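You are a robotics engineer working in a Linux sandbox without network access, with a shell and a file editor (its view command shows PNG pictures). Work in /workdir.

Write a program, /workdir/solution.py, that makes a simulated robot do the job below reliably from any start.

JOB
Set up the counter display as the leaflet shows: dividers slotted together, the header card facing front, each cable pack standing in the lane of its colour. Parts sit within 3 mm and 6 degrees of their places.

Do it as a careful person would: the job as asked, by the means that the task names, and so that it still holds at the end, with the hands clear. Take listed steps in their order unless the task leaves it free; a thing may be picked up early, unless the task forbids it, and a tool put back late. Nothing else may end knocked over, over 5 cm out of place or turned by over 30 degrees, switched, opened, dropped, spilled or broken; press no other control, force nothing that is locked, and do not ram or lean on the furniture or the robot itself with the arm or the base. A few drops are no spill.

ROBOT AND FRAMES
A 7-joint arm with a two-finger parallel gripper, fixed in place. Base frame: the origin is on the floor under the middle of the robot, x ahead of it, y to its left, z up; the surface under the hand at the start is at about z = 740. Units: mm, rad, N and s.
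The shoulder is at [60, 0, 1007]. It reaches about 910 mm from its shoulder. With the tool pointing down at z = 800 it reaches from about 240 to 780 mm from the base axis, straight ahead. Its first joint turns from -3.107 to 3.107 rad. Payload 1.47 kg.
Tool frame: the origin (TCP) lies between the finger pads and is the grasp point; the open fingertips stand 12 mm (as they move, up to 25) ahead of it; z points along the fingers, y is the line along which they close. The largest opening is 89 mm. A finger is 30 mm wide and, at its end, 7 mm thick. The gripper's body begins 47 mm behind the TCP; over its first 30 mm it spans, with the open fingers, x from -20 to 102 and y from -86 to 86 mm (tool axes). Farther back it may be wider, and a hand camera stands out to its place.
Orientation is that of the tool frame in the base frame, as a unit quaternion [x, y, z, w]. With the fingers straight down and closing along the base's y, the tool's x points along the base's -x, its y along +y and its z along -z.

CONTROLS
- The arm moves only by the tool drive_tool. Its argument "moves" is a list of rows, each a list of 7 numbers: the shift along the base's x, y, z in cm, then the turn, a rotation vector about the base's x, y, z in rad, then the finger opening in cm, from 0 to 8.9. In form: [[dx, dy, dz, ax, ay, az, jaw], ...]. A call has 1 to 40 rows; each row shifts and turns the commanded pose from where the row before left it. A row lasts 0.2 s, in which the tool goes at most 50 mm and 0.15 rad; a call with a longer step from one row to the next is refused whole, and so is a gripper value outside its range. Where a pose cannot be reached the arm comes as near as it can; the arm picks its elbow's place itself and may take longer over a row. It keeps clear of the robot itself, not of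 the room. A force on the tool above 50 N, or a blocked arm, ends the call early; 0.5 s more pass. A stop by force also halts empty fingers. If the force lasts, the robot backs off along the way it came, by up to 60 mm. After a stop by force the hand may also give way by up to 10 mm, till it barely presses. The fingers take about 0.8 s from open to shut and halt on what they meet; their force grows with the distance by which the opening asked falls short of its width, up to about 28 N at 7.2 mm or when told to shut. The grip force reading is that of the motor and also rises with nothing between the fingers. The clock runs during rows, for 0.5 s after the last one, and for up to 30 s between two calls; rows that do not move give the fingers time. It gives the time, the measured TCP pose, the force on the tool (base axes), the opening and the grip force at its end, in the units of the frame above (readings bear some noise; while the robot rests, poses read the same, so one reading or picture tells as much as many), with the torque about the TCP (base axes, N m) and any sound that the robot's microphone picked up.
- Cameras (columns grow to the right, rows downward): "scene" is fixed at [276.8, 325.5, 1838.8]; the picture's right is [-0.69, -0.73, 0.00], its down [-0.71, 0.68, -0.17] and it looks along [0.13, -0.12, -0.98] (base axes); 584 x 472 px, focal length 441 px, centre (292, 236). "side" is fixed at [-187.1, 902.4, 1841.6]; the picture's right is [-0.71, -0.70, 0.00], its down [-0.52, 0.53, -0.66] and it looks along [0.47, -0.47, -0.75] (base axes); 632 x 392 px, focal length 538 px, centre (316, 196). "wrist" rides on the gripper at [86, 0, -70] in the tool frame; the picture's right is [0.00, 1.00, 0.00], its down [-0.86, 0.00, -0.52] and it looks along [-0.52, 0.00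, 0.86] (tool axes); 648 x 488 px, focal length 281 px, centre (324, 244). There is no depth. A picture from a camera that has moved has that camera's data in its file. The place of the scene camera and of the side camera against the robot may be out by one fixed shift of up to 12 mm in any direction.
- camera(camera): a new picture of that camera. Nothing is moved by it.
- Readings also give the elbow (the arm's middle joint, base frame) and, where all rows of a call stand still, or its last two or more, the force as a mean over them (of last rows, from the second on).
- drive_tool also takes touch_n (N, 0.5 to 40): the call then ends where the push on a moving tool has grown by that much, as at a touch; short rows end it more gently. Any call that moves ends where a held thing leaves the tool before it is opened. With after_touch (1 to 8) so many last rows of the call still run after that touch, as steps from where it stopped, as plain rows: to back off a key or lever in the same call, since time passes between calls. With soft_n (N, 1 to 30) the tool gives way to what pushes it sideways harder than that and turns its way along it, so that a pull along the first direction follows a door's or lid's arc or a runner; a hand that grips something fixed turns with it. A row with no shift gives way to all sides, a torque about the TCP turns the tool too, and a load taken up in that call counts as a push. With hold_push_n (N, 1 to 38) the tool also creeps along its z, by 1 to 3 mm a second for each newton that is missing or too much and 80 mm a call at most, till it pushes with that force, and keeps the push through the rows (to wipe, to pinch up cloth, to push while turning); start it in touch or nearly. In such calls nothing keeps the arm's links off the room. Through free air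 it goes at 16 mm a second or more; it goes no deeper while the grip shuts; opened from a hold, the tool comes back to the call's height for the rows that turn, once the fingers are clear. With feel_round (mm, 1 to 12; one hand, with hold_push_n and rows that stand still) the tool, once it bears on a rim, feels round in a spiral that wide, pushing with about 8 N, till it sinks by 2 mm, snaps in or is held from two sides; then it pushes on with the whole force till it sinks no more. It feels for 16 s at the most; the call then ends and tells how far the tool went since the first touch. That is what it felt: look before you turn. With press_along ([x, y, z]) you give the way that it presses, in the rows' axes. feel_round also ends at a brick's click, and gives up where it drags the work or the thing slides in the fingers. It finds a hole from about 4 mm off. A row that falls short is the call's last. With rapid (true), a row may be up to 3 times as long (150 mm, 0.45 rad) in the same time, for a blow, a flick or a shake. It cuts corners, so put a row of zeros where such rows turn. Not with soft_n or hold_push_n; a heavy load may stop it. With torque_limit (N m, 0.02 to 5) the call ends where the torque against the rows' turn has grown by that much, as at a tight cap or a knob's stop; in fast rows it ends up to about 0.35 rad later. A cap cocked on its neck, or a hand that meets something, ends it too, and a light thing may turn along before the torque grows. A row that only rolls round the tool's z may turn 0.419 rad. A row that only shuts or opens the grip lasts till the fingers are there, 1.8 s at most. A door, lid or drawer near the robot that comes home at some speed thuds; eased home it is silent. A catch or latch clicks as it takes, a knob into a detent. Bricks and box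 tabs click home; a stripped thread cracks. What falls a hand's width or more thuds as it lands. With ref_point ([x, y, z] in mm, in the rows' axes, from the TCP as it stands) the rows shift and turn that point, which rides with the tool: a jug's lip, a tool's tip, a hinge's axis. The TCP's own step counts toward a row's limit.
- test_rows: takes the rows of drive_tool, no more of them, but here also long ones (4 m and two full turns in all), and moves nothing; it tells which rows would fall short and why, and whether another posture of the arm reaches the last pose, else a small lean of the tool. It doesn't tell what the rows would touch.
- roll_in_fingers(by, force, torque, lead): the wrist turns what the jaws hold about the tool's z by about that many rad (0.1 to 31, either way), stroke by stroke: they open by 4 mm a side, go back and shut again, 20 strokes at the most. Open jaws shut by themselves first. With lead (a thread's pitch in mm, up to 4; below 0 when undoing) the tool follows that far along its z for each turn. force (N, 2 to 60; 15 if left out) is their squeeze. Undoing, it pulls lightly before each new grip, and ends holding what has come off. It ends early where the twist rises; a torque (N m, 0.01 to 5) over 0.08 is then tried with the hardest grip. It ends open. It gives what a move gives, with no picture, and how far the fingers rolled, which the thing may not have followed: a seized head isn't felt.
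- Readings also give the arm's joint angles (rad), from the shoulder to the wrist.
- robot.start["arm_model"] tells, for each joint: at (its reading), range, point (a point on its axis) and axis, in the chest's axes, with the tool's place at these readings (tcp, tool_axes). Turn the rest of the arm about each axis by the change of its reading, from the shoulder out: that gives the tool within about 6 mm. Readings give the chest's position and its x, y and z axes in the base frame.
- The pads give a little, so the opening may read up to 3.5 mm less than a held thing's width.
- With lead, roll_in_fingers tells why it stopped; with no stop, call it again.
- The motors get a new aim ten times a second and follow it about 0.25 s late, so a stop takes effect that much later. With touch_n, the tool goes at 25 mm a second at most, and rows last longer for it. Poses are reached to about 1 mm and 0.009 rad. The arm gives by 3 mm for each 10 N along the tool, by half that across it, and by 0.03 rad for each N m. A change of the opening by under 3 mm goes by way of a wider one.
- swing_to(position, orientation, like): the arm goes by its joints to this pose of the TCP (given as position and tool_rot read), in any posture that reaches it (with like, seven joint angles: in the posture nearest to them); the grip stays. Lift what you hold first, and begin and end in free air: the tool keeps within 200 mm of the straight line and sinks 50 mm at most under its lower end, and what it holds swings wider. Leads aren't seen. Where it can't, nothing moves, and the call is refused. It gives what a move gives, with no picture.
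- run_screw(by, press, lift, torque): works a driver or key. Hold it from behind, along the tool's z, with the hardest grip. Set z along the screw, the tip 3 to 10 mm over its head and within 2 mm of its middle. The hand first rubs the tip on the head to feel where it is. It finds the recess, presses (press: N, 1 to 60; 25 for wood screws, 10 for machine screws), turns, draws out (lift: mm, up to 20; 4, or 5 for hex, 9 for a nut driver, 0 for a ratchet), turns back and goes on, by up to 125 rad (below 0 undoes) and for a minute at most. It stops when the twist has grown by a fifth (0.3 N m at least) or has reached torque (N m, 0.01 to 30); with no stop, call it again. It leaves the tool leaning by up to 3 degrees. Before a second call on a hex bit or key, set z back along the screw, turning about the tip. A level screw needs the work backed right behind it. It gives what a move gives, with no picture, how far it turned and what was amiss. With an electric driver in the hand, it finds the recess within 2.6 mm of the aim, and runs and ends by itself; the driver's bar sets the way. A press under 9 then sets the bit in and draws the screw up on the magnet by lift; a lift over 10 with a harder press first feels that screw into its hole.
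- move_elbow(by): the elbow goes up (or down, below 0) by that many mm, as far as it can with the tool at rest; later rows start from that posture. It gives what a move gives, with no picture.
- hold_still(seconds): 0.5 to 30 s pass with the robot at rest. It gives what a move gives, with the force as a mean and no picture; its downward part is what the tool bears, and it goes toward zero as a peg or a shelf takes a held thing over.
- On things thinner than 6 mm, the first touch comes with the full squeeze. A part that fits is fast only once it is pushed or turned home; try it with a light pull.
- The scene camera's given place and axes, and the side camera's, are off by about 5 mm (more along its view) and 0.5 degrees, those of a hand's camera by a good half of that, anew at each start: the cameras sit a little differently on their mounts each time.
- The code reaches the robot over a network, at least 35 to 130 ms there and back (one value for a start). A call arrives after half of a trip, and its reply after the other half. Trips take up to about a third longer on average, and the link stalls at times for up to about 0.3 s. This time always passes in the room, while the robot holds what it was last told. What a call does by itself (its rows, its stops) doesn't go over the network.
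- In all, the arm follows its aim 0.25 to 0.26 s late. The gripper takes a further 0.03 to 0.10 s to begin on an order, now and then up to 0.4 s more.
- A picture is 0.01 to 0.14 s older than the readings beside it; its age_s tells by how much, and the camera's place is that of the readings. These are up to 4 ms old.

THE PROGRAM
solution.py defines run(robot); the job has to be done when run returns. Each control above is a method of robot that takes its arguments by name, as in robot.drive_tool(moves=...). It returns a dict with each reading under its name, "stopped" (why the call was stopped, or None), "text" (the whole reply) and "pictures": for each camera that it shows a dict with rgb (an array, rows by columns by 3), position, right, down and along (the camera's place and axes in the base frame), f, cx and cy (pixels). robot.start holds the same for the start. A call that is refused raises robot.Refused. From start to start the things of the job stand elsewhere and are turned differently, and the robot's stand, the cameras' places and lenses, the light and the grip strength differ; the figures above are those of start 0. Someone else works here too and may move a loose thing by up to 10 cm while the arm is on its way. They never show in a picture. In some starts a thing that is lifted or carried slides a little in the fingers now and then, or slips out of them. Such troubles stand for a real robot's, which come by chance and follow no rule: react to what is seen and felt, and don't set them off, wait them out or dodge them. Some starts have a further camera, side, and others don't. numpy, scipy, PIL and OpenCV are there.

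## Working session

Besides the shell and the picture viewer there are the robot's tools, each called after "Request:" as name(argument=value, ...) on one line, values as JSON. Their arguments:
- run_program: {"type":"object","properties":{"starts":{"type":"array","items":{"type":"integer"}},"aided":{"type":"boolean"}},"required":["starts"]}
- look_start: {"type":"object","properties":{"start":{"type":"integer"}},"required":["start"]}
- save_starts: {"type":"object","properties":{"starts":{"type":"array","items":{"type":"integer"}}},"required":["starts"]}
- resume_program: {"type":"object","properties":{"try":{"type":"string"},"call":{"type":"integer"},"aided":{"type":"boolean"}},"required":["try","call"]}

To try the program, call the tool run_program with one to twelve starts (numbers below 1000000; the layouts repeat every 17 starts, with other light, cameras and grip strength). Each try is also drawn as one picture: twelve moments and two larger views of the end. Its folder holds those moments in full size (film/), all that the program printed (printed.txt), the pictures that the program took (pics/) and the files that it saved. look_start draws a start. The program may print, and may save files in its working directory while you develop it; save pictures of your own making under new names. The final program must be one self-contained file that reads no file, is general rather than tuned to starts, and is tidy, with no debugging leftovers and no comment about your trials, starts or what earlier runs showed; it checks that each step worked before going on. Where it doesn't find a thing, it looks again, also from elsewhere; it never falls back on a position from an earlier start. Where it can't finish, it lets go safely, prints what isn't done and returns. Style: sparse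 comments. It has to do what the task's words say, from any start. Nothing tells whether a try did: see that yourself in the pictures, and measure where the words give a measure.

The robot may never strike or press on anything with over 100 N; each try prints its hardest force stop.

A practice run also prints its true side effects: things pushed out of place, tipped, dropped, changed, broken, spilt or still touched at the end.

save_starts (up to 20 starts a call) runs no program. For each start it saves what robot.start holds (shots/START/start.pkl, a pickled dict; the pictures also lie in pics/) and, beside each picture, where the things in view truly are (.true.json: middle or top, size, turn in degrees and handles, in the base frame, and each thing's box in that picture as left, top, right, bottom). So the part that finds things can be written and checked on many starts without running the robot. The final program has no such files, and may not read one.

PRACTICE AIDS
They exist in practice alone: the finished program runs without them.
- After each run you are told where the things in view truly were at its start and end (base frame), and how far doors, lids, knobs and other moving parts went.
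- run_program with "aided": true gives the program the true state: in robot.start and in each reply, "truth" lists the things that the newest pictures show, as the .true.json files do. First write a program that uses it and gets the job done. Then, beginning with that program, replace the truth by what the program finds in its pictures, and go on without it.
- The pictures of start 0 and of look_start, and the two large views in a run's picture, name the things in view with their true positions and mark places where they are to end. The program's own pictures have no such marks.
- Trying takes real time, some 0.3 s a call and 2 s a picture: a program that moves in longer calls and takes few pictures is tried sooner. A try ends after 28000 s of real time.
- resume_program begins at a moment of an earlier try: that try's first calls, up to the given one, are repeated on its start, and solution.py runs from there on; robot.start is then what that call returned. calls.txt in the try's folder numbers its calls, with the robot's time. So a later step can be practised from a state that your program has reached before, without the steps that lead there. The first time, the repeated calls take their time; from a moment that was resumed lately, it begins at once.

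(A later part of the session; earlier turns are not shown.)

```bash
cd /workdir && cat dev/p1_base.py dev/p2_things.py
```

```text
"""Sets up the counter display: dividers, header card, back row of packs, front row."""
import itertools
from contextlib import suppress
from dataclasses import dataclass, replace
from functools import cache

import cv2
import numpy as np
from scipy.ndimage import map_coordinates
from scipy.optimize import least_squares, linear_sum_assignment
from scipy.spatial.transform import Rotation

rad = np.radians
TABLE = 740.0
SHOULDER = np.array([60.0, 0.0, 1007.0])
UP = np.array([0.0, 0.0, 1.0])


class Trouble(Exception):
    """A step did not go as planned."""


class Slip(Trouble):
    """A part has left the fingers."""


# Geometry: poses are 4 x 4 matrices, in mm.

def frame(at=(0, 0, 0), turn=(0, 0, 0)):
    T = np.eye(4)
    T[:3, :3] = cv2.Rodrigues(np.array(turn, float))[0]
    T[:3, 3] = at
    return T


def upright(x, y, z, yaw=0.0):
    return frame((x, y, z), (0, 0, yaw))


HALF_TURN = upright(0, 0, 0, np.pi)


def inv(T):
    out = np.eye(4)
    out[:3, :3] = T[:3, :3].T
    out[:3, 3] = -T[:3, 3] @ T[:3, :3]
    return out


def apply(T, points):
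    return np.asarray(points, float) @ T[:3, :3].T + T[:3, 3]


def shifted(T, by):
    return frame(by) @ T


def turn_of(T):
    return Rotation.from_matrix(T[:3, :3]).as_rotvec()


def twist(T):
    return np.concatenate([T[:3, 3], turn_of(T)])


def between(a, b, share):
    return shifted(a, share * (b[:3, 3] - a[:3, 3])) @ frame(turn=share * turn_of(inv(a) @ b))


def wrap(angle, period=2 * np.pi):
    return (angle + period / 2) % period - period / 2


def azimuth(p):
    return np.arctan2(p[1] - SHOULDER[1], p[0] - SHOULDER[0])


def radius(p):
    return np.hypot(p[0] - SHOULDER[0], p[1] - SHOULDER[1])


def polar(r, angle, z):
    return np.array([SHOULDER[0] + r * np.cos(angle), SHOULDER[1] + r * np.sin(angle), z])


def hand(at, heading, tilt=0.0):
    """Tool pose: camera side toward `heading`, fingers swung that way by `tilt`."""
    return upright(*at, heading) @ frame(turn=(0, -tilt, 0)) @ frame(turn=(np.pi, 0, 0))


def heading_of(T):
    return np.arctan2(T[0, 1], -T[1, 1])


def corners(box):
    return np.array(list(itertools.product(*np.transpose(box))))


def edge_points(boxes, spacing):
    """Points along all edges of some boxes, with the edges' directions."""
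    points, ways = [], []
    for box in boxes:
        for axis in range(3):
            length = box[1][axis] - box[0][axis]
            count = max(1, round(length / spacing))
            steps = np.outer((np.arange(count) + 0.5) * length / count, np.eye(3)[axis])
            for corner in corners(box):
                if corner[axis] == box[0][axis] and length > 1:
                    points.append(corner + steps)
                    ways.append(np.tile(np.eye(3)[axis], (count, 1)))
    return np.vstack(points), np.vstack(ways)


def first_hit(boxes, pose, origin, rays):
    """How far along each ray the boxes begin (inf for a miss)."""
    origin = apply(inv(pose), origin)
    rays = (rays @ pose[:3, :3])[..., None, :] + 1e-12
    a, b = (boxes[:, 0] - origin) / rays, (boxes[:, 1] - origin) / rays
    enter, leave = np.minimum(a, b).max(-1), np.maximum(a, b).min(-1)
    return np.where((enter <= leave) & (leave > 0), enter, np.inf).min(-1)


def gap(boxes, pose, points):
    """Least distance from some points to the boxes; below zero inside them."""
    local = apply(inv(pose), points)[:, None]
    out = np.maximum(boxes[:, 0] - local, local - boxes[:, 1])
    return (np.linalg.norm(np.maximum(out, 0), axis=-1) + np.minimum(out.max(-1), 0)).min()


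# The things: x runs along each, -y is its front, the origin is the middle of its foot.

def block(x, y, z):
    return np.transpose([v if np.iterable(v) else (-v, v) for v in (x, y, z)])


def grid(*axes):
    return np.array(list(itertools.product(*axes)), float)


@dataclass(eq=False)
class Kind:
    """A shape made of boxes.

    Upright, its outline is used above `clear_above`; with a printed `face`, that alone is used.
    `marks` tell its top from its foot: a set of points off its paint, then two sets on it.
    """
    name: str
    boxes: np.ndarray
    size: tuple
    foot: float
    face: np.ndarray = None
    clear_above: float = -1.0
    marks: np.ndarray = None

    def __post_init__(self):
        self.boxes = np.array(self.boxes, float)
        self.skin = self.boxes if self.face is None else self.face[None]
        self.points, self.ways = edge_points(self.skin, 3.0)
        self.hull = np.vstack([edge_points(self.boxes, 6.0)[0], *map(corners, self.boxes)])
        self.pivot = frame((0, 0, self.size[2] / 2))

    def lowest(self, pose):
        return apply(pose, self.hull)[:, 2].min()

    def turned(self, pose, *turn):
        return pose @ self.pivot @ frame(turn=turn) @ inv(self.pivot)

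    def levelled(self, pose, height):
        """The nearest pose with a face down, at some height above the table."""
        axis, middle = pose[:3, np.abs(pose[2, :3]).argmax()], (pose @ self.pivot)[:3, 3]
        turn = np.cross(axis * np.sign(axis[2]), UP)
        level = frame(middle, turn / np.sinc(np.arcsin(np.linalg.norm(turn)) / np.pi)) @ frame(-middle) @ pose
        return shifted(level, (TABLE + height - self.lowest(level)) * UP)


def divider(name, length, slots):
    return Kind(name, [block(length / 2, 1.5, (0, 52))], (length, 3, 52), 4,
                clear_above=10, marks=slots + grid((0, -5, 5), [0], [0])[:, None])


STAND = Kind("stand", [block(123.5, 49.9, (0, 4)), block(123.5, (-50, -47), (0, 45.2)),
                       block((-123.5, -120.5), (-50, 49.85), (0, 45.2)), block((120.5, 123.5), (-50, 49.85), (0, 45.2)),
                       block(123.5, (39, 42), (0, 45.2)), block(123.5, (47, 49.85), (0, 56.4))],
             (247, 100, 45), 0, clear_above=30)
LONG = divider("long divider", 239, grid((-60, 0, 60), [0], range(30, 51, 2)))
SHORT = divider("short divider", 83, grid([0], [0], range(2, 23)))
CARD = Kind("header card", [block(119.5, 1.5, (0, 175))], (239, 3, 175), 4,
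            face=block(118.8, (-1.5, -1.4), (0, 175)),
            marks=grid(range(-110, 111, 10), [-1.5], (135, 150)) + grid([0], [0], (0, -110, -120))[:, None])
LABEL = Kind("label", [block(25.6, 0.05, (13.3, 37.2))], (51, 0, 37), 0, face=block(25.6, 0.05, (13.3, 37.2)))
PACK = Kind("cable pack", [block(23.65, 14.7, (0.2, 79.1)), block(19.9, 1.1, (79.1, 101.7))], (48, 30, 102), 0)
HOLDER = Kind("holder", [block(110, 15, (-4, 36))], (220, 30, 40), 4)
RACK = Kind("rack", [block(110, 66, (-4, 20))], (220, 132, 24), 4)
LEAFLET = Kind("leaflet", [block(210, (z / 2 - 97, 97), (z, z + 38)) for z in range(0, 265, 38)], (420, 194, 265), 0)
PARTS = (LONG, SHORT, CARD, PACK)
COLOURS = ("red", "yellow", "blue", "orange")
FLOOR, FRONT, MIDLINE, CARD_SLOT = 4.0, -50.4, -4.0, 44.3
CROSSINGS, LANES, ROWS = (0, -60, 60), (-90, -30, 30, 90), (18.0, -26.0)
GROOVES = {RACK: (-50, 0, 50), HOLDER: (0,), STAND: (CARD_SLOT,)}


def stands(pose):
    return pose[2, 2] > np.cos(rad(4))


@dataclass(eq=False)
class Thing:
    kind: Kind
    paint: str
    pose: np.ndarray
    riders: tuple = ()
    checked: bool = False
    handled: int = 0

    def move(self, pose):
        for rider in self.riders:
            rider.pose = pose @ inv(self.pose) @ rider.pose
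        self.pose = pose

    @property
    def middle(self):
        return (self.pose @ self.kind.pivot)[:3, 3]

    @property
    def hull(self):
        return apply(self.pose, self.kind.hull)

    @property
    def standing(self):
        return stands(self.pose)

    @property
    def front(self):
        """The heading that its front faces."""
        return np.arctan2(-self.pose[1, 1], -self.pose[0, 1])

    @property
    def lying(self):
        return abs(self.pose[2, 2]) < 0.5 if self.kind is PACK else abs(self.pose[2, 1]) > 0.8

    def gap(self, points):
        return gap(self.kind.boxes, self.pose, points)

    def __str__(self):
        return f"{self.paint} {self.kind.name}" if self.kind is PACK else self.kind.name


OPEN = 88.9


def tip_ahead(opening):
    """How far the fingertips stand ahead of the TCP."""
    return np.sqrt(55.0 ** 2 - (opening / 2 - 9.0) ** 2) - 30.0


def finger_boxes(opening):
    h, tip = opening / 2, tip_ahead(opening)
    right = np.array([block(15, (h, h + 7), (tip - 36, tip)), block(9, (h, h + 13), (tip - 40, tip - 9)),
                      block(13, (h + 3, h + 20), (tip - 54, tip - 38)),
                      block(13, (0.7 * h + 5, h + 32), (tip - 64, tip - 50)),
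                      block(13, (0.4 * h + 5, h + 48), (-75, tip - 62))])
    return np.vstack([right, np.sort(right * (1, -1, 1), axis=1)])


def hand_boxes(opening):
    """The fingers, and the hand's body with some room to spare."""
    body = [block((-24, 48), 54, (-150, -44)), block((-56, 0), 44, (-124, -73)),
            block((40, 109), 29, (-104, -49)), block(48, 48, (-250, -150))]
    return np.vstack([finger_boxes(opening), body])
```

```bash
cd /workdir && cat dev/p3_sight.py
```

```text
# Sight: colour masks find a thing, then its model's outline is fitted to the picture.

TABLE_COLOUR = np.array([120.0, 114.0, 95.0])
HUES = {"red": (-16, 9), "orange": (11, 31), "yellow": (40, 60), "green": (64, 105), "blue": (200, 240)}
CONTRASTS = {"dark": (-0.5, -0.5, 0.87), "white": (0, 0, 0.6), "green": (-0.5, 1, -0.57), "red": (0.6, -0.63, 0),
             "orange": (0.6, -0.2, -0.52), "yellow": (0.35, 0.35, -0.86), "blue": (-0.55, 0, 0.7),
             "wood": (0.9, -0.3, -0.5)}
CELL = 2.5
MAP = np.array([[CELL, 0, -400], [0, CELL, -850], [0, 0, 1]])
MAP_SIZE = (600, 800)
CELLS = np.dstack(np.meshgrid(*(np.arange(n) * CELL + MAP[k, 2] for k, n in enumerate(MAP_SIZE)), TABLE))


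class Lens:
    """The wrist camera's place on the hand, as given and as measured, and its colour cast."""

    def __init__(self, picture, tool):
        axes = np.transpose([picture[name] for name in ("right", "down", "along")])
        self.given = inv(tool) @ frame(picture["position"], Rotation.from_matrix(axes).as_rotvec())
        self.mount = self.given
        self.balance = np.ones(3)

    def aimed(self, target, heading, tilt, distance):
        """The tool pose that looks at a point."""
        T = hand((0, 0, 0), heading, tilt)
        return shifted(T, target - apply(T @ self.mount, (0, 0, distance)))

    def set_balance(self, views):
        ground = np.array([polar(r, a, TABLE) for r in range(380, 700, 15) for a in np.arange(-0.3, 1.2, 0.03)])
        seen = []
        for view in views:
            uv = view.pixels(ground)
            uv = uv[view.read(view.free, uv)].round().astype(int)
            seen.append(view.raw[uv[:, 1], uv[:, 0]])
        self.balance = TABLE_COLOUR / np.median(np.vstack(seen), axis=0)


class View:
    """A wrist picture with the tool pose at which it was taken."""

    def __init__(self, picture, tool, opening, lens):
        self.raw, self.tool, self.opening, self.lens = picture["rgb"], tool, opening, lens
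        self.f, self.centre = picture["f"], np.array([picture["cx"], picture["cy"]]) - 0.5
        self.refresh()

    def refresh(self):
        """Marks the pixels that the hand does not cover."""
        free = np.ones(self.raw.shape[:2], np.uint8)
        for box in finger_boxes(self.opening):
            self.cover(free, apply(self.tool, corners(box)), 0)
        if self.opening > 8:
            free = cv2.erode(free, np.ones((1, 19 if self.opening > 70 else 7), np.uint8))
        free[:2] = free[int(self.pixels((0, 0, -36), self.lens.mount)[1]):] = free[:, :2] = free[:, -2:] = 0
        self.free, self.masks, self.contrasts = free > 0, {}, {}

    @property
    def camera(self):
        return self.tool @ self.lens.mount

    def pixels(self, points, camera=None):
        local = apply(inv(self.camera if camera is None else camera), points)
        return self.f * local[..., :2] / np.maximum(local[..., 2:], 1.0) + self.centre

    def of_map(self, level):
        """The homography from the map, at some height above the table, to the picture."""
        K = np.array([[self.f, 0, self.centre[0]], [0, self.f, self.centre[1]], [0, 0, 1]])
        return K @ (inv(self.camera) @ frame((0, 0, TABLE + level)))[:3, [0, 1, 3]] @ MAP

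    def cover(self, image, points, value):
        cv2.fillConvexPoly(image, cv2.convexHull(self.pixels(points).round().astype(np.int32)), value)

    def rays(self, uv):
        """Directions whose unit is the depth along the camera's axis."""
        flat = (uv - self.centre) / self.f
        return np.concatenate([flat, np.ones_like(flat[..., :1])], -1) @ self.camera[:3, :3].T

    @staticmethod
    def read(image, uv):
        return map_coordinates(image, [uv[..., 1], uv[..., 0]], order=int(image.dtype != bool))

    def contrast(self, paint):
        if paint not in self.contrasts:
            self.contrasts[paint] = (self.raw @ (self.lens.balance * CONTRASTS[paint])).astype(np.float32)
        return self.contrasts[paint]

    def mask(self, paint):
        if paint not in self.masks:
            rgb = cv2.GaussianBlur((self.raw * self.lens.balance).astype(np.float32), (0, 0), 0.6)
            hue, saturation, value = cv2.split(cv2.cvtColor(rgb, cv2.COLOR_RGB2HSV))
            warmth = -rgb @ np.array(CONTRASTS["dark"], np.float32)
            if paint == "dark":
                mask = (warmth < 0.08 * value + 3) & (saturation * value < 0.3 * value + 8) & (value < 175)
            elif paint == "white":
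                mask = (warmth < 0.21 * value) & (saturation < 0.2) & (value > np.where(warmth > 0.05 * value, 85, 165))
            elif paint == "table":
                mask = (hue > 36) & (hue < 62) & (saturation > 0.15) & (saturation < 0.34)
            elif paint == "wood":
                mask = (hue > 27) & (hue < 41.5) & (saturation > 0.24) & (saturation < 0.45)
            else:
                low, high = HUES[paint]
                mask = ((hue - low) % 360 < high - low) & (saturation > (0.3 if paint == "blue" else 0.4)) & (value > 25)
            self.masks[paint] = mask
        return self.masks[paint]


@dataclass
class Edges:
    """Model points matched to pixels, their edges' directions, and those of all points tried."""
    points: np.ndarray
    uv: np.ndarray
    normal: np.ndarray
    ways: np.ndarray
    tried: np.ndarray


def outline(view, thing, pose, others, reach):
    """Which model points lie on a thing's visible outline, with their pixels and outward normals."""
    kind, eye = thing.kind, view.camera[:3, 3]
    world = apply(pose, kind.points)
    uv = view.pixels(world)
    along = view.pixels(apply(pose, kind.points + kind.ways)) - uv
    scale = np.linalg.norm(along, axis=1, keepdims=True) + 1e-9
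    normal = along[:, ::-1] * (1, -1) / scale
    ahead, behind = (np.isfinite(first_hit(kind.skin, pose, eye, view.rays(uv + side * normal)))
                     for side in (0.25, -0.25))
    normal[ahead] *= -1
    keep = (ahead != behind) & (scale[:, 0] > 0.15) & (kind.face is None or apply(inv(pose), eye)[1] < -25)
    keep &= (kind.points[:, 2] > kind.clear_above) | (pose[2, 2] < 0.95)
    probes = uv[:, None] + normal[:, None] * np.array([-2.0, 0.0, 2.0, reach / 2 + 1])[:, None]
    keep &= view.read(view.free, probes).all(1)
    keep = np.flatnonzero(keep)
    depth = apply(inv(view.camera), world)[:, 2:]
    for other in others:
        if other is not thing and len(keep) and (kind, other.kind) != (LABEL, STAND):
            hit = first_hit(other.kind.boxes, other.pose, eye, view.rays(probes[keep]))
            hidden = hit < (np.inf if other.paint == thing.paint else depth[keep])
            keep = keep[~hidden.any(1)]
    return keep, uv[keep], normal[keep]


def match(view, thing, pose, others, reach):
    """Where the picture's edges lie beside the outline."""
    tried, uv, normal = outline(view, thing, pose, others, reach)
    steps = np.arange(-reach - 2.5, reach + 2.6, 0.5)
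    line = uv[:, None] + normal[:, None] * steps[:, None]
    image, tangent = view.contrast(thing.paint), normal[:, None, ::-1] * (1, -1)
    profile = np.mean([view.read(image, line + side * tangent) for side in (-1, 0, 1)], axis=0)
    fall = profile[:, 2:-6] - profile[:, 6:-2]
    inside, free = view.read(view.mask(thing.paint), line), view.read(view.free, line)
    valid = (inside[:, :-8] | inside[:, 2:-6]) & free[:, :-8] & free[:, 8:]
    if thing.paint != "white":
        valid &= ~inside[:, 8:]
    steps = steps[4:-4]
    peak = (fall[:, 1:-1] >= fall[:, :-2]) & (fall[:, 1:-1] > fall[:, 2:]) & valid[:, 1:-1]
    score = np.where(peak, fall[:, 1:-1] * np.exp(-(steps[1:-1] / reach) ** 2), 0)
    best, rows = score.argmax(1) + 1, np.arange(len(uv))
    a, b, c = (fall[rows, best + k] for k in (-1, 0, 1))
    found = (score[rows, best - 1] > 0) & (b > 6)
    offset = steps[best] + 0.25 * (a - c) / np.minimum(a - 2 * b + c, -1e-6)
    return Edges(thing.kind.points[tried[found]], (uv + offset[:, None] * normal)[found], normal[found],
                 thing.kind.ways[tried[found]], thing.kind.ways[tried])


def match_all(view, thing, pose, others, reach):
    """The same for a thing together with the labels and dividers that ride on it."""
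    parts = []
    for member in (thing, *(rider for rider in thing.riders if rider.kind in (LABEL, LONG, SHORT))):
        offset = inv(thing.pose) @ member.pose
        edges = match(view, member, pose @ offset, others, reach)
        turn = np.abs(offset[:3, :3]).round().T
        parts.append((apply(offset, edges.points), edges.uv, edges.normal, edges.ways @ turn, edges.tried @ turn))
    return Edges(*map(np.concatenate, zip(*parts)))


def misfit(view, edges, pose, camera=None):
    return ((view.pixels(apply(pose, edges.points), camera) - edges.uv) * edges.normal).sum(1)


def solve(errors, x, scale):
    """Robust least squares on outline errors; the unknowns are in units of their expected size."""
    for _ in range(4):
        parts = errors(x)
        now = np.concatenate(parts)
        trust = np.concatenate([np.full(len(part), min(1.0, 60 / (len(part) + 1))) for part in parts])
        weight = trust / (scale ** 2 + now ** 2)
        slopes = np.array([(np.concatenate(errors(x + 1e-3 * unit)) - now) / 1e-3 for unit in np.eye(len(x))])
        x = x - np.linalg.solve((slopes * weight) @ slopes.T + np.eye(len(x)), slopes @ (weight * now) + x)
    return x


def fit(views, thing, others, slack, reaches=(8, 4, 2, 2)):
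    """A thing's pose from its outline, and the share of the outline that agrees.

    `slack` is how far each of its three shifts and turns may be from the pose it has.
    """
    pivot = thing.kind.pivot

    def posed(x):
        return thing.pose @ pivot @ frame(*(x * slack).reshape(2, 3)) @ inv(pivot)

    def errors(x):
        pose = posed(x)
        return [misfit(view, edges, pose) for view, edges in zip(views, found)]

    x, slack = np.zeros(6), np.array(slack, float)
    views = [view for view in views if view.read(view.free, view.pixels(thing.hull)).any()] or views[:1]
    for reach in reaches:
        found = [match_all(view, thing, posed(x), others, reach) for view in views]
        x = solve(errors, x, reach / 4)
    agree = sum(edges.ways[np.abs(error) < 1.2].sum(0) for edges, error in zip(found, errors(x)))
    tried = sum(edges.tried.sum(0) for edges in found)
    each_way = [3 * a / b for a, b in zip(agree[:2], tried[:2]) if b >= 25 and thing.kind is STAND]
    return posed(x), min([agree.sum() / max(tried.sum(), 20), *each_way])


def fit_from(views, thing, others, slack, starts):
    """The best of the fits that begin at several poses."""
    others = [other for other in others if other is not thing]
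    fits = [fit(views, Thing(thing.kind, thing.paint, pose), others, slack) for pose in starts]
    return max(fits, key=lambda result: result[1])


def calibrate(lens, views, stand):
    """Finds the camera's true place on the hand from views of the stand at several headings."""
    slack = np.concatenate([[5, 5, 0.7, 0.002, 0.002, 0.05], [3] * 3 + [0.006] * 3,
                            ([0.5] * 3 + [0.001] * 3) * len(views)])
    start = stand.pose

    def frames(x):
        return [frame(*part) for part in (x * slack).reshape(-1, 2, 3)]

    def errors(x):
        moved, mount, *noise = frames(x)
        return [misfit(view, edges, start @ moved, view.tool @ off @ lens.given @ mount)
                for view, edges, off in zip(views, found, noise)]

    x = np.zeros(len(slack))
    for reach in (12, 6, 3, 2):
        found = [match_all(view, stand, stand.pose, [], reach) for view in views]
        x = solve(errors, x, reach / 4)
        moved, mount = frames(x)[:2]
        stand.move(start @ moved)
        lens.mount = lens.given @ mount
        for view in views:
            view.refresh()


LEVELS = {STAND: (4, 40), RACK: (12, 24), CARD: (45, 70, 95, 173), PACK: (12, 45, 78)}


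def footprints(views, kind, paint):
    """Map of the table: how surely something of this paint and height stands on each cell."""
    votes, total = np.zeros((2, *MAP_SIZE[::-1]), np.float32)
    for view in views:
        hiding = [view.mask(colour) for colour in (["white"] if kind is RACK else HUES) if colour != paint]
        known = (view.free & ~np.any(hiding, axis=0)).astype(np.float32)
        layers = np.dstack([view.mask(paint) * known + 1 - known, known, np.ones_like(known)])
        warped = [cv2.warpPerspective(layers, np.linalg.inv(view.of_map(level)), MAP_SIZE) for level in LEVELS[kind]]
        weight = np.mean(warped, axis=0)[..., 1] * np.min(warped, axis=0)[..., 2]
        if kind is CARD:
            votes, total = np.maximum(votes, np.min(warped, axis=0)[..., 0] * weight), np.float32(1)
        else:
            votes, total = votes + np.min(warped, axis=0)[..., 0] * weight, total + weight
    return votes / np.maximum(total, 0.9)


def peaks(ground, kind, others, count):
    """Poses within the arm's reach at which a kind's ground plan suits a map, with their scores, best first."""
    length, width = kind.size[0] / 2, max(kind.size[1] / 2, 2.5)
    span = np.arange(-int((length + width + 14) / CELL), int((length + width + 14) / CELL) + 1) * CELL
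    u, v = np.meshgrid(span, span)
    best, yaws = np.full((2, *ground.shape), -1, np.float32)
    for yaw in np.arange(0, np.pi, min(0.2, max(5, width / 8) / length)):
        a, b = np.abs(u * np.cos(yaw) + v * np.sin(yaw)) - length, np.abs(v * np.cos(yaw) - u * np.sin(yaw)) - width
        core, sides, ends = (a < 0) & (b < 0), (a < 0) & (b > 4) & (b < 12), (b < 0) & (a > 3) & (a < 14)
        kernel = core / core.sum() - 0.6 * sides / sides.sum() - 0.4 * ends / ends.sum()
        score = cv2.filter2D(ground.astype(np.float32), -1, kernel.astype(np.float32))
        yaws[score > best] = yaw
        best = np.maximum(best, score)

    def rule_out(pose, size, along, across):
        local = np.abs(apply(inv(pose), CELLS))
        best[(local[..., 0] < size[0] / 2 + along) & (local[..., 1] < size[1] / 2 + across)] = -1

    best[np.abs(radius(CELLS.T).T - 530) > (500 if kind is LEAFLET else 370)] = -1
    for other in others:
        rule_out(other.pose, other.kind.size, 10, 10)
    found = []
    while len(found) < count and best.max() > 0.12:
        at = np.unravel_index(best.argmax(), best.shape)
        found.append((float(best[at]), upright(*CELLS[at][:2], TABLE + kind.foot, yaws[at])))
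        rule_out(found[-1][1], kind.size, 0.6 * length, 0.6 * width + 12)
    return found


def sightings(views, kind, paint, others):
    """Rough poses of upright things of one kind, with scores; dividers are expected along the rack's grooves."""
    if kind in (LONG, SHORT):
        spots = grid(np.linspace(-70, 70, 11) if kind is SHORT else [0], GROOVES[RACK], [0])
        return [(0.35, rack.pose @ frame(spot)) for rack in others if rack.kind is RACK for spot in spots]
    return peaks(footprints(views, kind, paint), kind, others, 4)


ON_TABLE = (6, 6, 0, 0, 0, 0.1)


def search(views, kind, paint, others):
    """The things of one kind that some views show apart from the others, with scores, surest first."""
    fitted, found = [], []
    for score, pose in sightings(views, kind, paint, others):
        if all(other.gap(pose[None, :3, 3] + 30 * UP) > 0 or other.kind in (RACK, HOLDER) for other in others):
            starts = [pose, pose @ HALF_TURN] if kind is CARD else [pose]
            pose, share = fit_from(views, Thing(kind, paint, pose), others, ON_TABLE, starts)
            fitted.append((score if kind is STAND else score * share, Thing(kind, paint, pose)))
    for score, thing in sorted(fitted, key=lambda item: -item[0]):
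        if all(other.gap(thing.hull) > 3 for _, other in found):
            found.append((score, thing))
    return found


def read_labels(views, pose):
    """The colours of the four labels on a stand's front wall, and how clear the faintest is."""
    patch = grid(range(-20, 21, 4), [FRONT], range(16, 36, 4))
    shares = np.zeros((len(LANES), len(COLOURS)))
    for view in views:
        if apply(inv(pose), view.camera[:3, 3])[1] < -80:
            uv = view.pixels(apply(pose, patch + np.outer(LANES, (1, 0, 0))[:, None]))
            shares += np.transpose([view.read(view.mask(colour) & view.free, uv).mean(1) for colour in COLOURS])
    lanes, colours = linear_sum_assignment(-shares)
    return [COLOURS[k] for k in colours], shares[lanes, colours].min()


def bare_table(views, things):
    """Map of the table top, apart from where unknown things stand on it."""
    def disc(size):
        return cv2.getStructuringElement(cv2.MORPH_ELLIPSE, (size, size))

    bare = np.any([view.read(view.mask("table") & view.free, view.pixels(CELLS)) for view in views], axis=0)
    for thing in things:
        bare |= (np.abs(apply(inv(thing.pose), CELLS)[..., :2]) < np.array(thing.kind.size[:2]) / 2 + 12).all(-1)
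    bare = cv2.morphologyEx(cv2.medianBlur(bare.astype(np.uint8), 9), cv2.MORPH_OPEN, disc(17))
    regions = cv2.connectedComponents(cv2.morphologyEx(bare, cv2.MORPH_CLOSE, disc(25)))[1]
    return regions == np.bincount(regions[regions > 0]).argmax()


def leaflets(table, things):
    """The leaflet, if there is a patch of its size in the table's map; it leans away from the robot."""
    rim = cv2.convexHull(CELLS[table][:, :2].astype(np.float32))
    return [Thing(LEAFLET, "white", max(pose, pose @ HALF_TURN, key=lambda T: T[:3, 1] @ (T[:3, 3] - SHOULDER)))
            for score, pose in peaks(~table, LEAFLET, things, 3)
            if score > 0.38 and cv2.pointPolygonTest(rim, pose[:2, 3], True) > -30]


def table_points(table, spacing, room):
    """A grid of points on the table that keep some room to its edges."""
    inside = CELL * cv2.distanceTransform(table.astype(np.uint8), cv2.DIST_L2, 3) > room
    return CELLS[::spacing, ::spacing][inside[::spacing, ::spacing]]


def measure(views, thing, others):
    """Fits a thing that should be near the pose it has; one with a level face stays level."""
    upward = np.abs(thing.pose[2, :3])
    slack = np.array([3, 3, 3, 0.03, 0.03, 0.03])
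    if upward.max() > np.cos(rad(4)):
        slack = np.concatenate([4 - 3.7 * upward.round(), 0.06 * upward.round()])
        if thing.kind.foot and upward[1] < 0.5:
            slack[3:] += 0.015 * (1 - upward.round()) * (1, 0, 1)
    return fit(views, thing, others, slack)


def settled(kind, pose):
    """The pose with a face lying on the table, a floor or a rack if it is nearly that; else the pose itself."""
    levels = [kind.levelled(pose, height) for height in (0, FLOOR, 24, 40)]
    return min([*levels, pose], key=lambda T: np.abs(apply(T - pose, kind.hull)[:, 2]).max() + 3 * (T is pose))


def righted(views, thing):
    """Of a thing's pose and that upside down, the one whose marks show better; in doubt, the more upright."""
    def dips(view, pose):
        uv = view.pixels(apply(pose, kind.marks + grid((-1.2, 0, 1.2), [0], [0])[:, None, None]))
        level = view.read(view.contrast(thing.paint), uv)
        shown = view.read(view.free, uv).all(1) & view.read(view.mask(thing.paint), uv[:, 1:]).all(1)
        return ((level[:, 1:].min(1) - level[:, 0]) * shown).mean(1).max()

    kind = thing.kind
    if kind.marks is None:
        return thing.pose
    return max(thing.pose, kind.turned(thing.pose, 0, np.pi, 0),
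               key=lambda pose: np.mean([dips(view, pose) for view in views]) + 2 * pose[2, 2])


def clues(view, thing, others, table):
    """How far each pixel is from paint of the thing that nothing else explains, and where it may be hidden."""
    hidden, explained = np.zeros((2, *view.free.shape), np.uint8)
    for other in others:
        alike = other.paint == thing.paint or (thing.paint == "white" and other.paint in HUES)
        for box in other.kind.boxes:
            view.cover(explained if alike else hidden, apply(other.pose, corners(box)), 1)
    explained = cv2.dilate(explained, np.ones((5, 5), np.uint8)) > 0
    if thing.paint == "white":
        inland = cv2.erode(table.astype(np.uint8), np.ones((7, 7), np.uint8))
        explained |= cv2.warpPerspective(inland, view.of_map(0), view.free.shape[::-1]) == 0
    own = cv2.morphologyEx(view.mask(thing.paint).astype(np.uint8), cv2.MORPH_CLOSE, np.ones((7, 7), np.uint8))
    distance = cv2.distanceTransform((~((own > 0) & view.free & ~explained)).astype(np.uint8), cv2.DIST_L2, 3)
    return distance, (hidden > 0) | explained | np.any([view.mask(colour) for colour in HUES], axis=0)


def locate(views, thing, others, table, within=np.inf):
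    """Finds a part in any attitude, within some distance of where it was; gives its pose and how sure that is."""
    kind, chance = thing.kind, np.random.default_rng(0)
    seen = [(view, *clues(view, thing, others, table)) for view in views]
    probes = kind.points[chance.choice(len(kind.points), 60, replace=False)] - kind.pivot[:3, 3]

    def support(points, blur):
        total = count = 0
        for view, distance, hidden in seen:
            uv = np.clip(view.pixels(points), 0, np.array(hidden.shape[::-1]) - 1).round().astype(int)
            at = uv[..., 1], uv[..., 0]
            total = total + view.free[at] * np.maximum(1 - distance[at] / blur, hidden[at] - 1.0)
            count = count + view.free[at]
        return total / np.maximum(count, 2.5)

    def anneal(middles):
        turns = Rotation.from_quat(chance.normal(size=(len(middles), 4)))
        for spread in np.geomspace(1, 0.05, 16):
            points = middles[:, None] + probes @ turns.as_matrix().transpose(0, 2, 1)
            lift = np.maximum(TABLE - points[..., 2].min(1), 0)[:, None] * UP
            best = np.resize(np.argsort(-support(points + lift[:, None], 1.5 + 10 * spread).mean(1))[:25], 300)
            noise = spread * chance.normal(size=(2, 300, 3)) * chance.random((300, 1))
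            noise[:, :25] = 0
            middles = (middles + lift)[best] + 12 * noise[0]
            turns = Rotation.from_rotvec(20 / kind.size[0] * noise[1]) * turns[best]
        return frame(middles[0], turns[0].as_rotvec()) @ inv(kind.pivot)

    def judged(pose):
        pose, share = fit(views, replace(thing, pose=pose), others, (6, 6, 6, 0.2, 0.2, 0.2), (10, 6, 3, 2, 2))
        score = np.sqrt(share * max(support(apply(pose @ kind.pivot, probes), 2).mean(), 0))
        return score * (1 if settled(kind, pose) is pose else 1.1), pose

    ground = table_points(table, 3, 0)
    ground = ground[np.linalg.norm((ground - thing.middle)[:, :2], axis=1) < within]
    voxels = (ground[:, None] + np.arange(2, 130, 9)[:, None] * UP).reshape(-1, 3)
    votes, found = support(voxels, 4), [judged(thing.pose)]
    for _ in range(5):
        likely = np.flatnonzero(votes >= 0.6 * votes.max(initial=1e-3))
        if len(likely):
            found.append(judged(anneal(voxels[chance.choice(likely, 2500)])))
            middle = (found[-1][1] @ kind.pivot)[:3, 3]
            votes[np.linalg.norm(voxels - middle, axis=1) < kind.size[0] / 2 + 30] *= 0.7
    lengthwise = UP if kind is PACK else np.array([1.0, 0, 0])
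    for turns in ([(0, np.pi / 2, 0), (0, np.pi, 0)], np.outer(rad(range(30, 181, 30)), lengthwise)):
        pose = max(found, key=lambda result: result[0])[1]
        found += [judged(kind.turned(pose, *turn)) for turn in turns]
    score, pose = max(found, key=lambda result: result[0])
    pose = measure(views, replace(thing, pose=settled(kind, pose)), others)[0]
    return righted(views, replace(thing, pose=pose)), score
```

```bash
cd /workdir && cat dev/p4_arm.py dev/p5_plan.py
```

```text
# Motion: the empty hand swings by the joints at a safe height; parts are carried low, in short hops.

CRUISE = 1075.0


def stretch(T):
    """Shoulder-to-wrist distance that a tool pose needs; the arm has 648 mm."""
    r = apply(T, (0, 0, -247)) - SHOULDER
    along = r @ T[:3, 2]
    return np.hypot(along, np.linalg.norm(r - along * T[:3, 2]) - 76)


def outward(T):
    angle = azimuth(T[:3, 3])
    return np.array([np.cos(angle), np.sin(angle), 0])


def cramp(T):
    """How far the wrist is inside the circle where the elbow swings out behind the robot."""
    return max(290 - radius(apply(T, (0, 0, -247))), 0)


def within_reach(T):
    while stretch(T) > 625 and radius(T[:3, 3]) > 300:
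        T = shifted(T, -5 * outward(T))
    return shifted(T, cramp(T) * outward(T))


def way_up(T, height=CRUISE):
    """Poses from T to a height: straight up as far as the arm easily goes, then aslant."""
    while T[2, 3] < min(height, CRUISE - min(2 * cramp(T), 90)) and stretch(shifted(T, 5 * UP)) < 643:
        T = shifted(T, 5 * UP)
    return [T, within_reach(shifted(T, max(height - T[2, 3], 0) * UP))]


def way_out(T, pose):
    """The shift that takes the hand off a part: mainly upward if that stands, else straight back."""
    way = UP - T[2, 1] * T[:3, 1] - max(1 + 2.4 * T[2, 2], 0) * T[:3, 2]
    return 45 * way / np.linalg.norm(way) if stands(pose) else -65 * T[:3, 2]


class Chain:
    """The arm's kinematics, to choose postures with the elbow up and the joints off their ends."""

    def __init__(self, start, tool):
        model, chest = start["arm_model"], np.eye(4)
        chest[:3] = np.transpose([*start["chest axes"], start["chest position"]])
        self.tool, self.at, self.range = tool, np.array(model["at"]), np.transpose(model["range"])
        self.points, self.axes = apply(chest, model["point"]), np.array(model["axis"]) @ chest[:3, :3].T

    def links(self, joints):
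        moves = [frame(point, axis * angle) @ frame(-point)
                 for point, axis, angle in zip(self.points, self.axes, joints - self.at)]
        return list(itertools.accumulate(moves, np.matmul))

    def forward(self, joints):
        return self.links(joints)[-1] @ self.tool

    def posture(self, goal):
        def errors(q):
            strain = np.maximum(np.abs(q - self.range.mean(0)) - np.ptp(self.range, axis=0) / 2 + 0.4, 0)
            return np.concatenate([twist(inv(goal) @ self.forward(q)) * (1, 1, 1, 300, 300, 300),
                                   (q[2], 0.3 * q[4]), 6 * strain])
        angle = azimuth(apply(goal, (0, 0, -200)))
        guess = (angle, 0.1, 0, 1.7, 0, 1.3, np.clip(wrap(angle - heading_of(goal)), -2.8, 2.8))
        return least_squares(errors, guess, ftol=1e-4, max_nfev=60).x

    def forearm(self, joints):
        links = self.links(joints)
        return np.linspace(*(apply(links[k], self.points[k]) for k in (3, 5)), 8)

    def strain(self, goal, things):
        """A cost for a twisted arm on the way down to a pose; inf if it cannot get there or would hit something."""
        low, high = (self.posture(pose) for pose in (goal, way_up(goal)[1]))
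        forearm = self.forearm(low)
        if (np.abs(twist(inv(goal) @ self.forward(low)) * (1, 1, 1, 300, 300, 300)).max() > 3
                or (np.abs(low - self.range.mean(0)) > np.ptp(self.range, axis=0) / 2 - 0.12).any()
                or min(forearm[:, 2].min() - TABLE, *(thing.gap(forearm) for thing in things)) < 62):
            return np.inf
        return 10 * max(abs(low[2]) - 0.5, abs(high[2]) - 0.5, 0) + 6 * max(np.abs(high - low).max() - 1.2, 0)


class Arm:
    """`pose` is where the tool is, `aim` where it was last sent."""

    def __init__(self, robot):
        self.robot = robot
        self.take(robot.start)
        self.chain = Chain(robot.start, self.pose)
        self.aim, self.jaw = self.pose, OPEN

    def take(self, reply):
        self.pose = frame(reply["position"], Rotation.from_quat(reply["tool_rot"]).as_rotvec())
        self.force, self.torque = np.array(reply["contact_force"]), np.array(reply["wrist_torque"])
        self.opening, self.joints = reply["grip_width"], np.array(reply["joint angles"])
        self.stopped = reply["stopped"]
        if self.stopped and "left the tool" in self.stopped:
            self.aim = self.pose
            raise Slip("the part slipped out")
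        return not self.stopped

    def line(self, *goals, step=25.0, **options):
        """Straight moves through some poses; tells whether they ran to their end."""
        poses = [self.aim]
        for goal in goals:
            start, move = poses[-1], twist(inv(poses[-1]) @ goal)
            count = int(np.ceil(max(np.linalg.norm(move[:3]) / step, np.linalg.norm(move[3:]) / 0.1) - 1e-6))
            poses += [between(start, goal, (k + 1) / count) for k in range(count)]
        rows = [[*map(float, (b - a)[:3, 3] / 10), *map(float, turn_of(b @ inv(a))), self.jaw / 10]
                for a, b in zip(poses, poses[1:])]
        self.aim = poses[-1]
        for first in range(0, len(rows), 40):
            if not self.take(self.robot.drive_tool(moves=rows[first:first + 40], **options)):
                self.aim = self.pose
                return False
        if np.linalg.norm((self.pose - self.aim)[:3, 3]) > 8:
            self.aim = self.pose
            return False
        return True

    def glide(self, *goals, **options):
        """Straight moves through free air; where the joints run out high up, it swings the rest."""
        if not self.line(*goals, **options):
            if self.stopped or min(self.pose[2, 3], goals[-1][2, 3]) < TABLE + 200:
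                raise Trouble(f"the arm did not get there ({self.stopped or 'out of reach'})")
            self.swing(self.hops(goals[-1], 0.3))

    def hops(self, goal, stride, settle=None):
        """Poses with postures along the joints' way to a goal; `settle` sets the height of those between."""
        def not_lower(T):
            return shifted(T, max(min(goal[2, 3], self.pose[2, 3]) - T[2, 3], 0) * UP)

        end = self.chain.posture(goal)
        count = int(np.abs((end - self.joints) * (1, 1, 0.7, 1, 0.5, 1, 0.22)).max() // stride) + 1
        passed = np.linspace(self.joints, end, count + 1)[1:-1]
        return [((settle or not_lower)(self.chain.forward(joints)), joints) for joints in passed] + [(goal, end)]

    def swing(self, hops):
        for pose, joints in hops:
            try:
                went = self.take(self.robot.swing_to(
                    position=pose[:3, 3].tolist(), orientation=Rotation.from_matrix(pose[:3, :3]).as_quat().tolist(),
                    like=np.clip(joints, *self.chain.range).tolist()))
            except self.robot.Refused:
                went = self.line(pose)
            self.aim = pose if went else self.pose
            if not went:
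                raise Trouble(f"the arm did not get there ({self.stopped or 'out of reach'})")

    def rise(self):
        if self.aim[2, 3] < CRUISE - 6:
            self.glide(*way_up(self.aim))

    def go(self, goal, step=16.0, **options):
        """To any pose, by way of the safe height."""
        self.rise()
        above, gate = way_up(goal)
        self.swing(self.hops(gate, 1.3))
        self.glide(above, goal, step=step, **options)

    def nudge(self, goal, gain, **options):
        """Moves by what the readings lack to a goal: fully in height, by a share otherwise."""
        turned = frame(turn=gain * turn_of(goal @ inv(self.pose))) @ self.aim
        turned[:3, 3] = self.aim[:3, 3] + (goal - self.pose)[:3, 3] * (gain, gain, 1)
        return self.line(turned, **options)

    def trim(self, goal, points, within):
        """Nudges the tool till these points of it are where they would be at the goal."""
        for _ in range(5):
            if np.abs(apply(self.pose, points) - apply(goal, points))[:, :2].max() < within:
                break
            if not self.nudge(goal, 0.8, step=3, touch_n=4):
                break

    def feel_down(self, goal, stride, force, torque):
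        """Comes straight down to a pose in short moves; tells whether nothing bore on the tool."""
        rest = self.force, self.torque
        for height in np.arange((self.pose - goal)[2, 3] - stride, -stride, -stride):
            went = self.nudge(shifted(goal, max(height, 0) * UP), 0.5, step=1.5, touch_n=12 if stride < 4 else force)
            if not went or (self.force - rest[0])[2] > force or np.linalg.norm(self.torque - rest[1]) > torque:
                return False
        return True

    def feel_round(self):
        """Bears lightly on a rim and feels round for the opening in it."""
        still = [[0, 0, 0, 0, 0, 0, self.jaw / 10]] * 2
        self.take(self.robot.drive_tool(moves=still, hold_push_n=5, feel_round=4, press_along=[0, 0, -1]))
        self.aim = self.pose

    def press_along(self, shift):
        """Moves level while it bears down lightly."""
        self.line(shifted(self.aim, shift), step=5, hold_push_n=6, press_along=[0, 0, -1])
        self.aim = self.pose

    def grip(self, opening):
        self.jaw = float(opening)
        self.take(self.robot.drive_tool(moves=[[0, 0, 0, 0, 0, 0, self.jaw / 10]]))

    def holding(self):
        self.grip(self.jaw)
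        return self.opening > self.jaw + 1.5


# Planning: which part to take, how to hold it and which way round to set it down.

@dataclass(eq=False)
class Place:
    """Where a part is to go: in the frame of a base or, with none, on the table. Those of the leaflet have a name."""
    kind: Kind
    paint: str
    base: Thing
    seat: np.ndarray
    name: str = ""
    turns: tuple = (0.0, np.pi)
    cost: float = 0.0
    part: Thing = None

    def pose(self, turn=0.0):
        return (self.base.pose @ self.seat if self.base else self.seat) @ upright(0, 0, 0, turn)

    def holds(self, part):
        """Whether a part sits here within the job's limits, with a margin."""
        errors = [twist(inv(self.pose(turn) @ self.kind.pivot) @ part.pose @ self.kind.pivot) for turn in self.turns]
        return self.takes(part) and any(np.linalg.norm(e[:3]) < 2.6 and np.linalg.norm(e[3:]) < rad(5) for e in errors)

    def takes(self, part):
        return (part.kind, part.paint) == (self.kind, self.paint)


@dataclass(eq=False)
class Grip:
    """A way to hold a part: the tool's pose in its frame, its width there and the openings to come and leave with."""
    tool: np.ndarray
    width: float
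    jaws: tuple
    cost: float
    by_edges: bool = False


@dataclass(eq=False)
class Plan:
    place: Place
    part: Thing
    grip: Grip
    turn: float = 0.0
    early: float = 0.0

    @property
    def final(self):
        return bool(self.place.name)

    @property
    def pick(self):
        return self.part.pose @ self.grip.tool

    @property
    def goal(self):
        return self.place.pose(self.turn)

    @property
    def drop(self):
        return shifted(self.goal @ self.grip.tool, self.early * UP)

    @property
    def way_in(self):
        return way_out(self.pick, self.part.pose)


def plate_grip(kind, tilt):
    """Tool pose on a plate's top edge, with the pads' hold above its middle so that it hangs level."""
    depth = {LONG: 23, SHORT: 19, CARD: 30}[kind]
    T = hand((0, 0, 0), 0, tilt)
    if kind is not CARD:
        depth = min(depth * np.cos(tilt) ** 0.5, 28 - 15 * abs(np.sin(tilt)))
    touching = apply(T, grid(range(-14, 15, 2), [0], range(-35, 0, 2)))
    off = touching[touching[:, 2] < depth, 0].mean()
    return shifted(T, (-off, 0, kind.size[2] - depth)) @ frame((0, 0, -tip_ahead(3)))


def both_ways(grips):
    return grips + [replace(grip, tool=HALF_TURN @ grip.tool) for grip in grips]


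def top_grips(kind):
    """Grips from above, with which a part goes into the stand: a pack by its tab, a plate by its faces."""
    if kind is PACK:
        return both_ways([
            Grip(hand((0, 0, 82 + 15 * abs(np.sin(tilt))), -np.pi / 2, tilt) @ frame((0, 0, -tip_ahead(40))),
                 40, (jaw, 46), 12 * abs(tilt - rad(-11)) + (52 - jaw) / 3)
            for tilt in rad([-11, 0, -20, 12, 24]) for jaw in (52, 46)])
    best = rad(20 if kind is LONG else 10)
    return both_ways([Grip(plate_grip(kind, tilt), 3, (16, 10), 10 * abs(tilt - best))
                      for tilt in rad(np.arange(10, 66, 5))])


def any_grips(kind):
    """Grips from all sides, to move a part that has fallen or stands badly."""
    if kind is PACK:
        return [Grip(hand((0, 0, height), heading, tilt) @ frame((0, 0, depth - tip_ahead(width))),
                     width, (width + room, width + 10), (10 - depth) / 3 + (14 - room) / 3 + abs(height - 50) / 8)
                for heading, width in zip(rad([0, 90, 180, 270]), (30, 48, 30, 48))
                for tilt in rad(range(-165, 181, 15))
                for height, depth, room in grid((50, 70, 28, 8), (10, 2, -5), (14, 7))]
    length, _, height = kind.size
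    grips = []
    for quarter, (along, across) in enumerate([(length, height), (height, length)] * 2):
        edge = kind.pivot @ frame(turn=(0, quarter * np.pi / 2, 0)) @ frame((0, 0, across / 2 - height))
        grips += [Grip(edge @ shifted(plate_grip(kind, tilt), (off, 0, 0)), 3, (16, 10), abs(off) / 15 + 2 * abs(tilt))
                  for tilt in rad(range(-60, 61, 15)) for off in np.linspace(-1, 1, 5) * (along / 2 - 14)]
    if kind is not CARD:
        grips += [Grip(frame((off, 0, height / 2), (np.pi / 2, 0, 0)) @ upright(0, 0, 1.5 - tip_ahead(height), roll),
                       height, (height + 7, height + 8), 3 + abs(off) / 15, True)
                  for roll in (0, np.pi) for off in np.linspace(-1, 1, 5) * min(length / 2 - 15, 70)]
    if kind is SHORT:
        grips += [Grip(hand((0, 0, level), np.pi / 2, tilt) @ frame((0, 0, depth - tip_ahead(length))),
                       length, (OPEN, OPEN), 5 - depth / 10)
                  for level, tilt, depth in grid((16, 38), rad(range(-165, 181, 15)), (10, 4))]
    return both_ways(grips)


def presses(part):
    """The shut fingertips on the middle of a lying part, to drag it."""
    grips = []
    for heading, tilt in grid(rad(range(0, 360, 45)), rad([0, 20, 40])):
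        tool = hand(part.middle + 60 * UP, heading, tilt) @ frame((0, 0, -tip_ahead(0)))
        fall = min(first_hit(part.kind.boxes, part.pose, tip, -UP)
                   for tip in apply(tool, grid((-15, 0, 15), (-7, 7), [tip_ahead(0)])))
        if fall < np.inf:
            grips.append(Grip(inv(part.pose) @ shifted(tool, -fall * UP), 0, (0, 0), 5 * tilt))
    return grips


def release_height(place, grip):
    """A short divider is let go early, before the fingers meet the long one."""
    if place.kind is not SHORT or not place.name:
        return 0.0
    points = apply(grip.tool, edge_points(finger_boxes(3)[:1], 1.0)[0])
    return max(SHORT.size[2] + 2 - points[np.abs(points[:, 0]) < 3.5, 2].min(initial=np.inf), 0)


def awkwardness(tool, way):
    """A cost for poses near the end of the arm's reach or leaning away from it; inf if beyond."""
    reach = max(stretch(shifted(tool, shift)) for shift in (0, way, 60 * UP))
    if reach > 641 or tool[2, 2] > 0.1 or np.linalg.norm(apply(tool, (0, 0, -247)) - SHOULDER) < 225:
        return np.inf
    lean = max(-tool[:3, 2] @ outward(tool), 0)
    roll = abs(wrap(azimuth(tool[:3, 3]) - heading_of(tool)))
    return max(reach - 615, 0) / 12 + cramp(tool) / 15 + 6 * lean + 0.3 * roll + 4 * max(tool[2, 2] + 0.7, 0)


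def crowding(tool, way, opening, things):
    """A cost for small gaps between the hand and its surroundings on its way from a pose; inf if it hits."""
    boxes = hand_boxes(opening)
    outer = apply(tool, np.vstack([*map(corners, boxes)]))
    rooms = [outer[:, 2].min() - TABLE]
    steps = [way * share for share in (0, 0.25, 0.55)] + [way + up * UP for up in (0, 25, 60, 100, 150)]
    for thing in things:
        if rooms[-1] < -1:
            break
        local = apply(inv(tool), np.vstack([thing.hull - step for step in steps]))
        local = local[(np.abs(local[:, :2]) < 125).all(1) & (local[:, 2] < 45)]
        if len(local):
            rooms.append(min(gap(boxes, np.eye(4), local), thing.gap(outer)))
    return np.inf if min(rooms) < -1 else 0.15 * (np.maximum(8 - np.array(rooms), 0) ** 2).sum()


def choose(places, parts, grips, things, chain, failed, suits=lambda part, place, turn: True):
    """The best way to bring one of the parts to one of the places, or None; it shuns tool poses that failed."""
    def unease(tool, pose):
        errors = [twist(inv(pose) @ tool) / (12, 12, 12, 0.3, 0.3, 0.3) for pose in failed]
        failures = sum(np.exp(-error @ error) for error in errors)
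        return awkwardness(tool, way_out(tool, pose)) + (6 * failures if failures < 1.3 else np.inf)

    picks = []
    for part, grip in itertools.product(parts, grips):
        tool = part.pose @ grip.tool
        cost = grip.cost + unease(tool, part.pose)
        if cost < np.inf:
            picks.append((cost + crowding(tool, way_out(tool, part.pose), grip.jaws[0], things), part, grip))
    best, least = None, np.inf
    for first, part, grip in sorted(picks, key=lambda pick: pick[0]):
        if first >= least:
            break
        others, strain = [thing for thing in things if thing is not part], None
        plans = [Plan(place, part, grip, turn, release_height(place, grip))
                 for place in places if place.takes(part) and first + place.cost < least for turn in place.turns]
        costs = [first + plan.place.cost + unease(plan.drop, plan.goal) for plan in plans]
        for cost, plan in sorted(zip(costs, plans), key=lambda option: option[0]):
            if cost + (strain or 0) < least:
                cost += crowding(plan.drop, way_out(plan.drop, plan.goal), grip.jaws[1],
                                 others + [replace(part, pose=plan.goal)])
            if cost + (strain or 0) < least:
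                strain = chain.strain(plan.pick, things) if strain is None else strain
                cost += strain + chain.strain(plan.drop, others)
                if cost < least and suits(part, plan.place, plan.turn):
                    best, least = plan, cost
    return best


def perches(part, things, table):
    """Lists of places to set a part down for a new grip, each nearer to upright than the next; last, to drag it to."""
    kind, others = part.kind, [thing for thing in things if thing is not part and thing.kind is not LABEL]

    def laid(*turn):
        T = frame(turn=turn) @ inv(kind.pivot)
        return shifted(T, -kind.lowest(T) * UP)

    def free(base, seats, **options):
        places = [Place(kind, part.paint, base, seat, **options) for seat in seats]
        for place in places:
            pose = place.pose()
            room = min(thing.gap(apply(pose, kind.hull)) for thing in others if thing is not base)
            distances = np.linalg.norm(pose[:3, 3] - part.middle) + radius(pose[:3, 3])
            place.cost = np.inf if room < 4 else 30 / room + distances / 100 + 3 * bool(base and base.kind is STAND)
        return [place for place in places if place.cost < np.inf]

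    def on_table(attitudes, yaws):
        spots, size = [], max(kind.size) / 2
        for spot in sorted(table_points(table, 8, size + 25), key=lambda spot: np.linalg.norm(spot - part.middle)):
            if (330 < radius(spot) < 660 and len(spots) < 16
                    and all(np.linalg.norm(spot - other) > 70 for other in spots)
                    and min(thing.gap(spot[None]) for thing in others) > size + 10):
                spots.append(spot)
        return free(None, [upright(*spot, azimuth(spot) + yaw) @ T for spot in spots for yaw in yaws for T in attitudes])

    def in_grooves(attitudes):
        places = []
        for base, T in itertools.product([thing for thing in others if thing.kind in GROOVES], attitudes):
            end = max(base.kind.size[0] / 2 - 8 - apply(T, kind.hull)[:, 0].max(), 0)
            places += free(base, [shifted(T, (x, y, FLOOR - base.kind.foot))
                                  for x, y in grid(np.unique(np.linspace(-end, end, 5)), GROOVES[base.kind])])
        return places

    def along_table():
        inland, seats = table_points(table, 4, 50), []
        least = min(min(thing.gap(part.hull) for thing in others), 4) - 1
        for angle in rad(range(0, 360, 20)):
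            for length in range(10, 250, 10):
                shift = length * np.array([np.cos(angle), np.sin(angle), 0])
                if min(thing.gap(part.hull + shift) for thing in others) < least:
                    break
                if length % 60 == 0 and np.linalg.norm((inland - part.middle - shift)[:, :2], axis=1).min() < 10:
                    seats.append(kind.levelled(shifted(part.pose, shift), 0))
        return free(None, seats, turns=(0.0,))

    flat, on_side = upright(0, 0, 0, -np.pi / 2) @ laid(np.pi / 2, 0, 0), laid(0, -np.pi / 2, 0)
    if kind is PACK:
        lists = [on_table([np.eye(4)], rad(range(0, 180, 30))), on_table([flat, on_side], rad([-45, 0, 45]))]
    else:
        lists = [in_grooves([np.eye(4)]), in_grooves([on_side, HALF_TURN @ on_side]),
                 on_table([flat] * (kind is not CARD), rad([-45, 0, 45, 90]))]
    return lists + [along_table() if part.lying else []]


def detour(part, homes, things, table, chain, failed):
    """A plan that takes a part to a perch; if possible, to one from which it can go on to a better one or home."""
    *lists, drags = perches(part, things, table)
    grips = any_grips(part.kind)
    ladder = [(homes, top_grips(part.kind)), *((places, grips) for places in lists), (drags, presses(part))]

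    @cache
    def leads_on(part, place, turn):
        moved = replace(part, pose=place.pose(turn))
        after = [moved if thing is part else thing for thing in things]
        better = itertools.takewhile(lambda rung: place not in rung[0], ladder)
        return any(choose(places, [moved], grips, after, chain, failed) for places, grips in better)

    for test in ([leads_on], []):
        for places, grips in ladder[1:]:
            if places and (plan := choose(places, [part], grips, things, chain, failed, *test)):
                return plan
    return None


def steps(stand, lanes):
    """The leaflet's steps, each a list of places."""
    def place(name, kind, paint, x, y, yaw=0.0, **options):
        return Place(kind, paint, stand, upright(x, y, FLOOR, yaw), name, **options)

    return [[place("long divider", LONG, "white", 0, MIDLINE)],
            [place(f"short divider at {x} mm", SHORT, "white", x, MIDLINE, np.pi / 2) for x in CROSSINGS],
            [place("header card", CARD, "green", 0, CARD_SLOT, turns=(0.0,))],
            *([place(f"{colour} pack, {row} row", PACK, colour, x, y) for x, colour in zip(LANES, lanes)]
              for row, y in zip(("back", "front"), ROWS))]
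```

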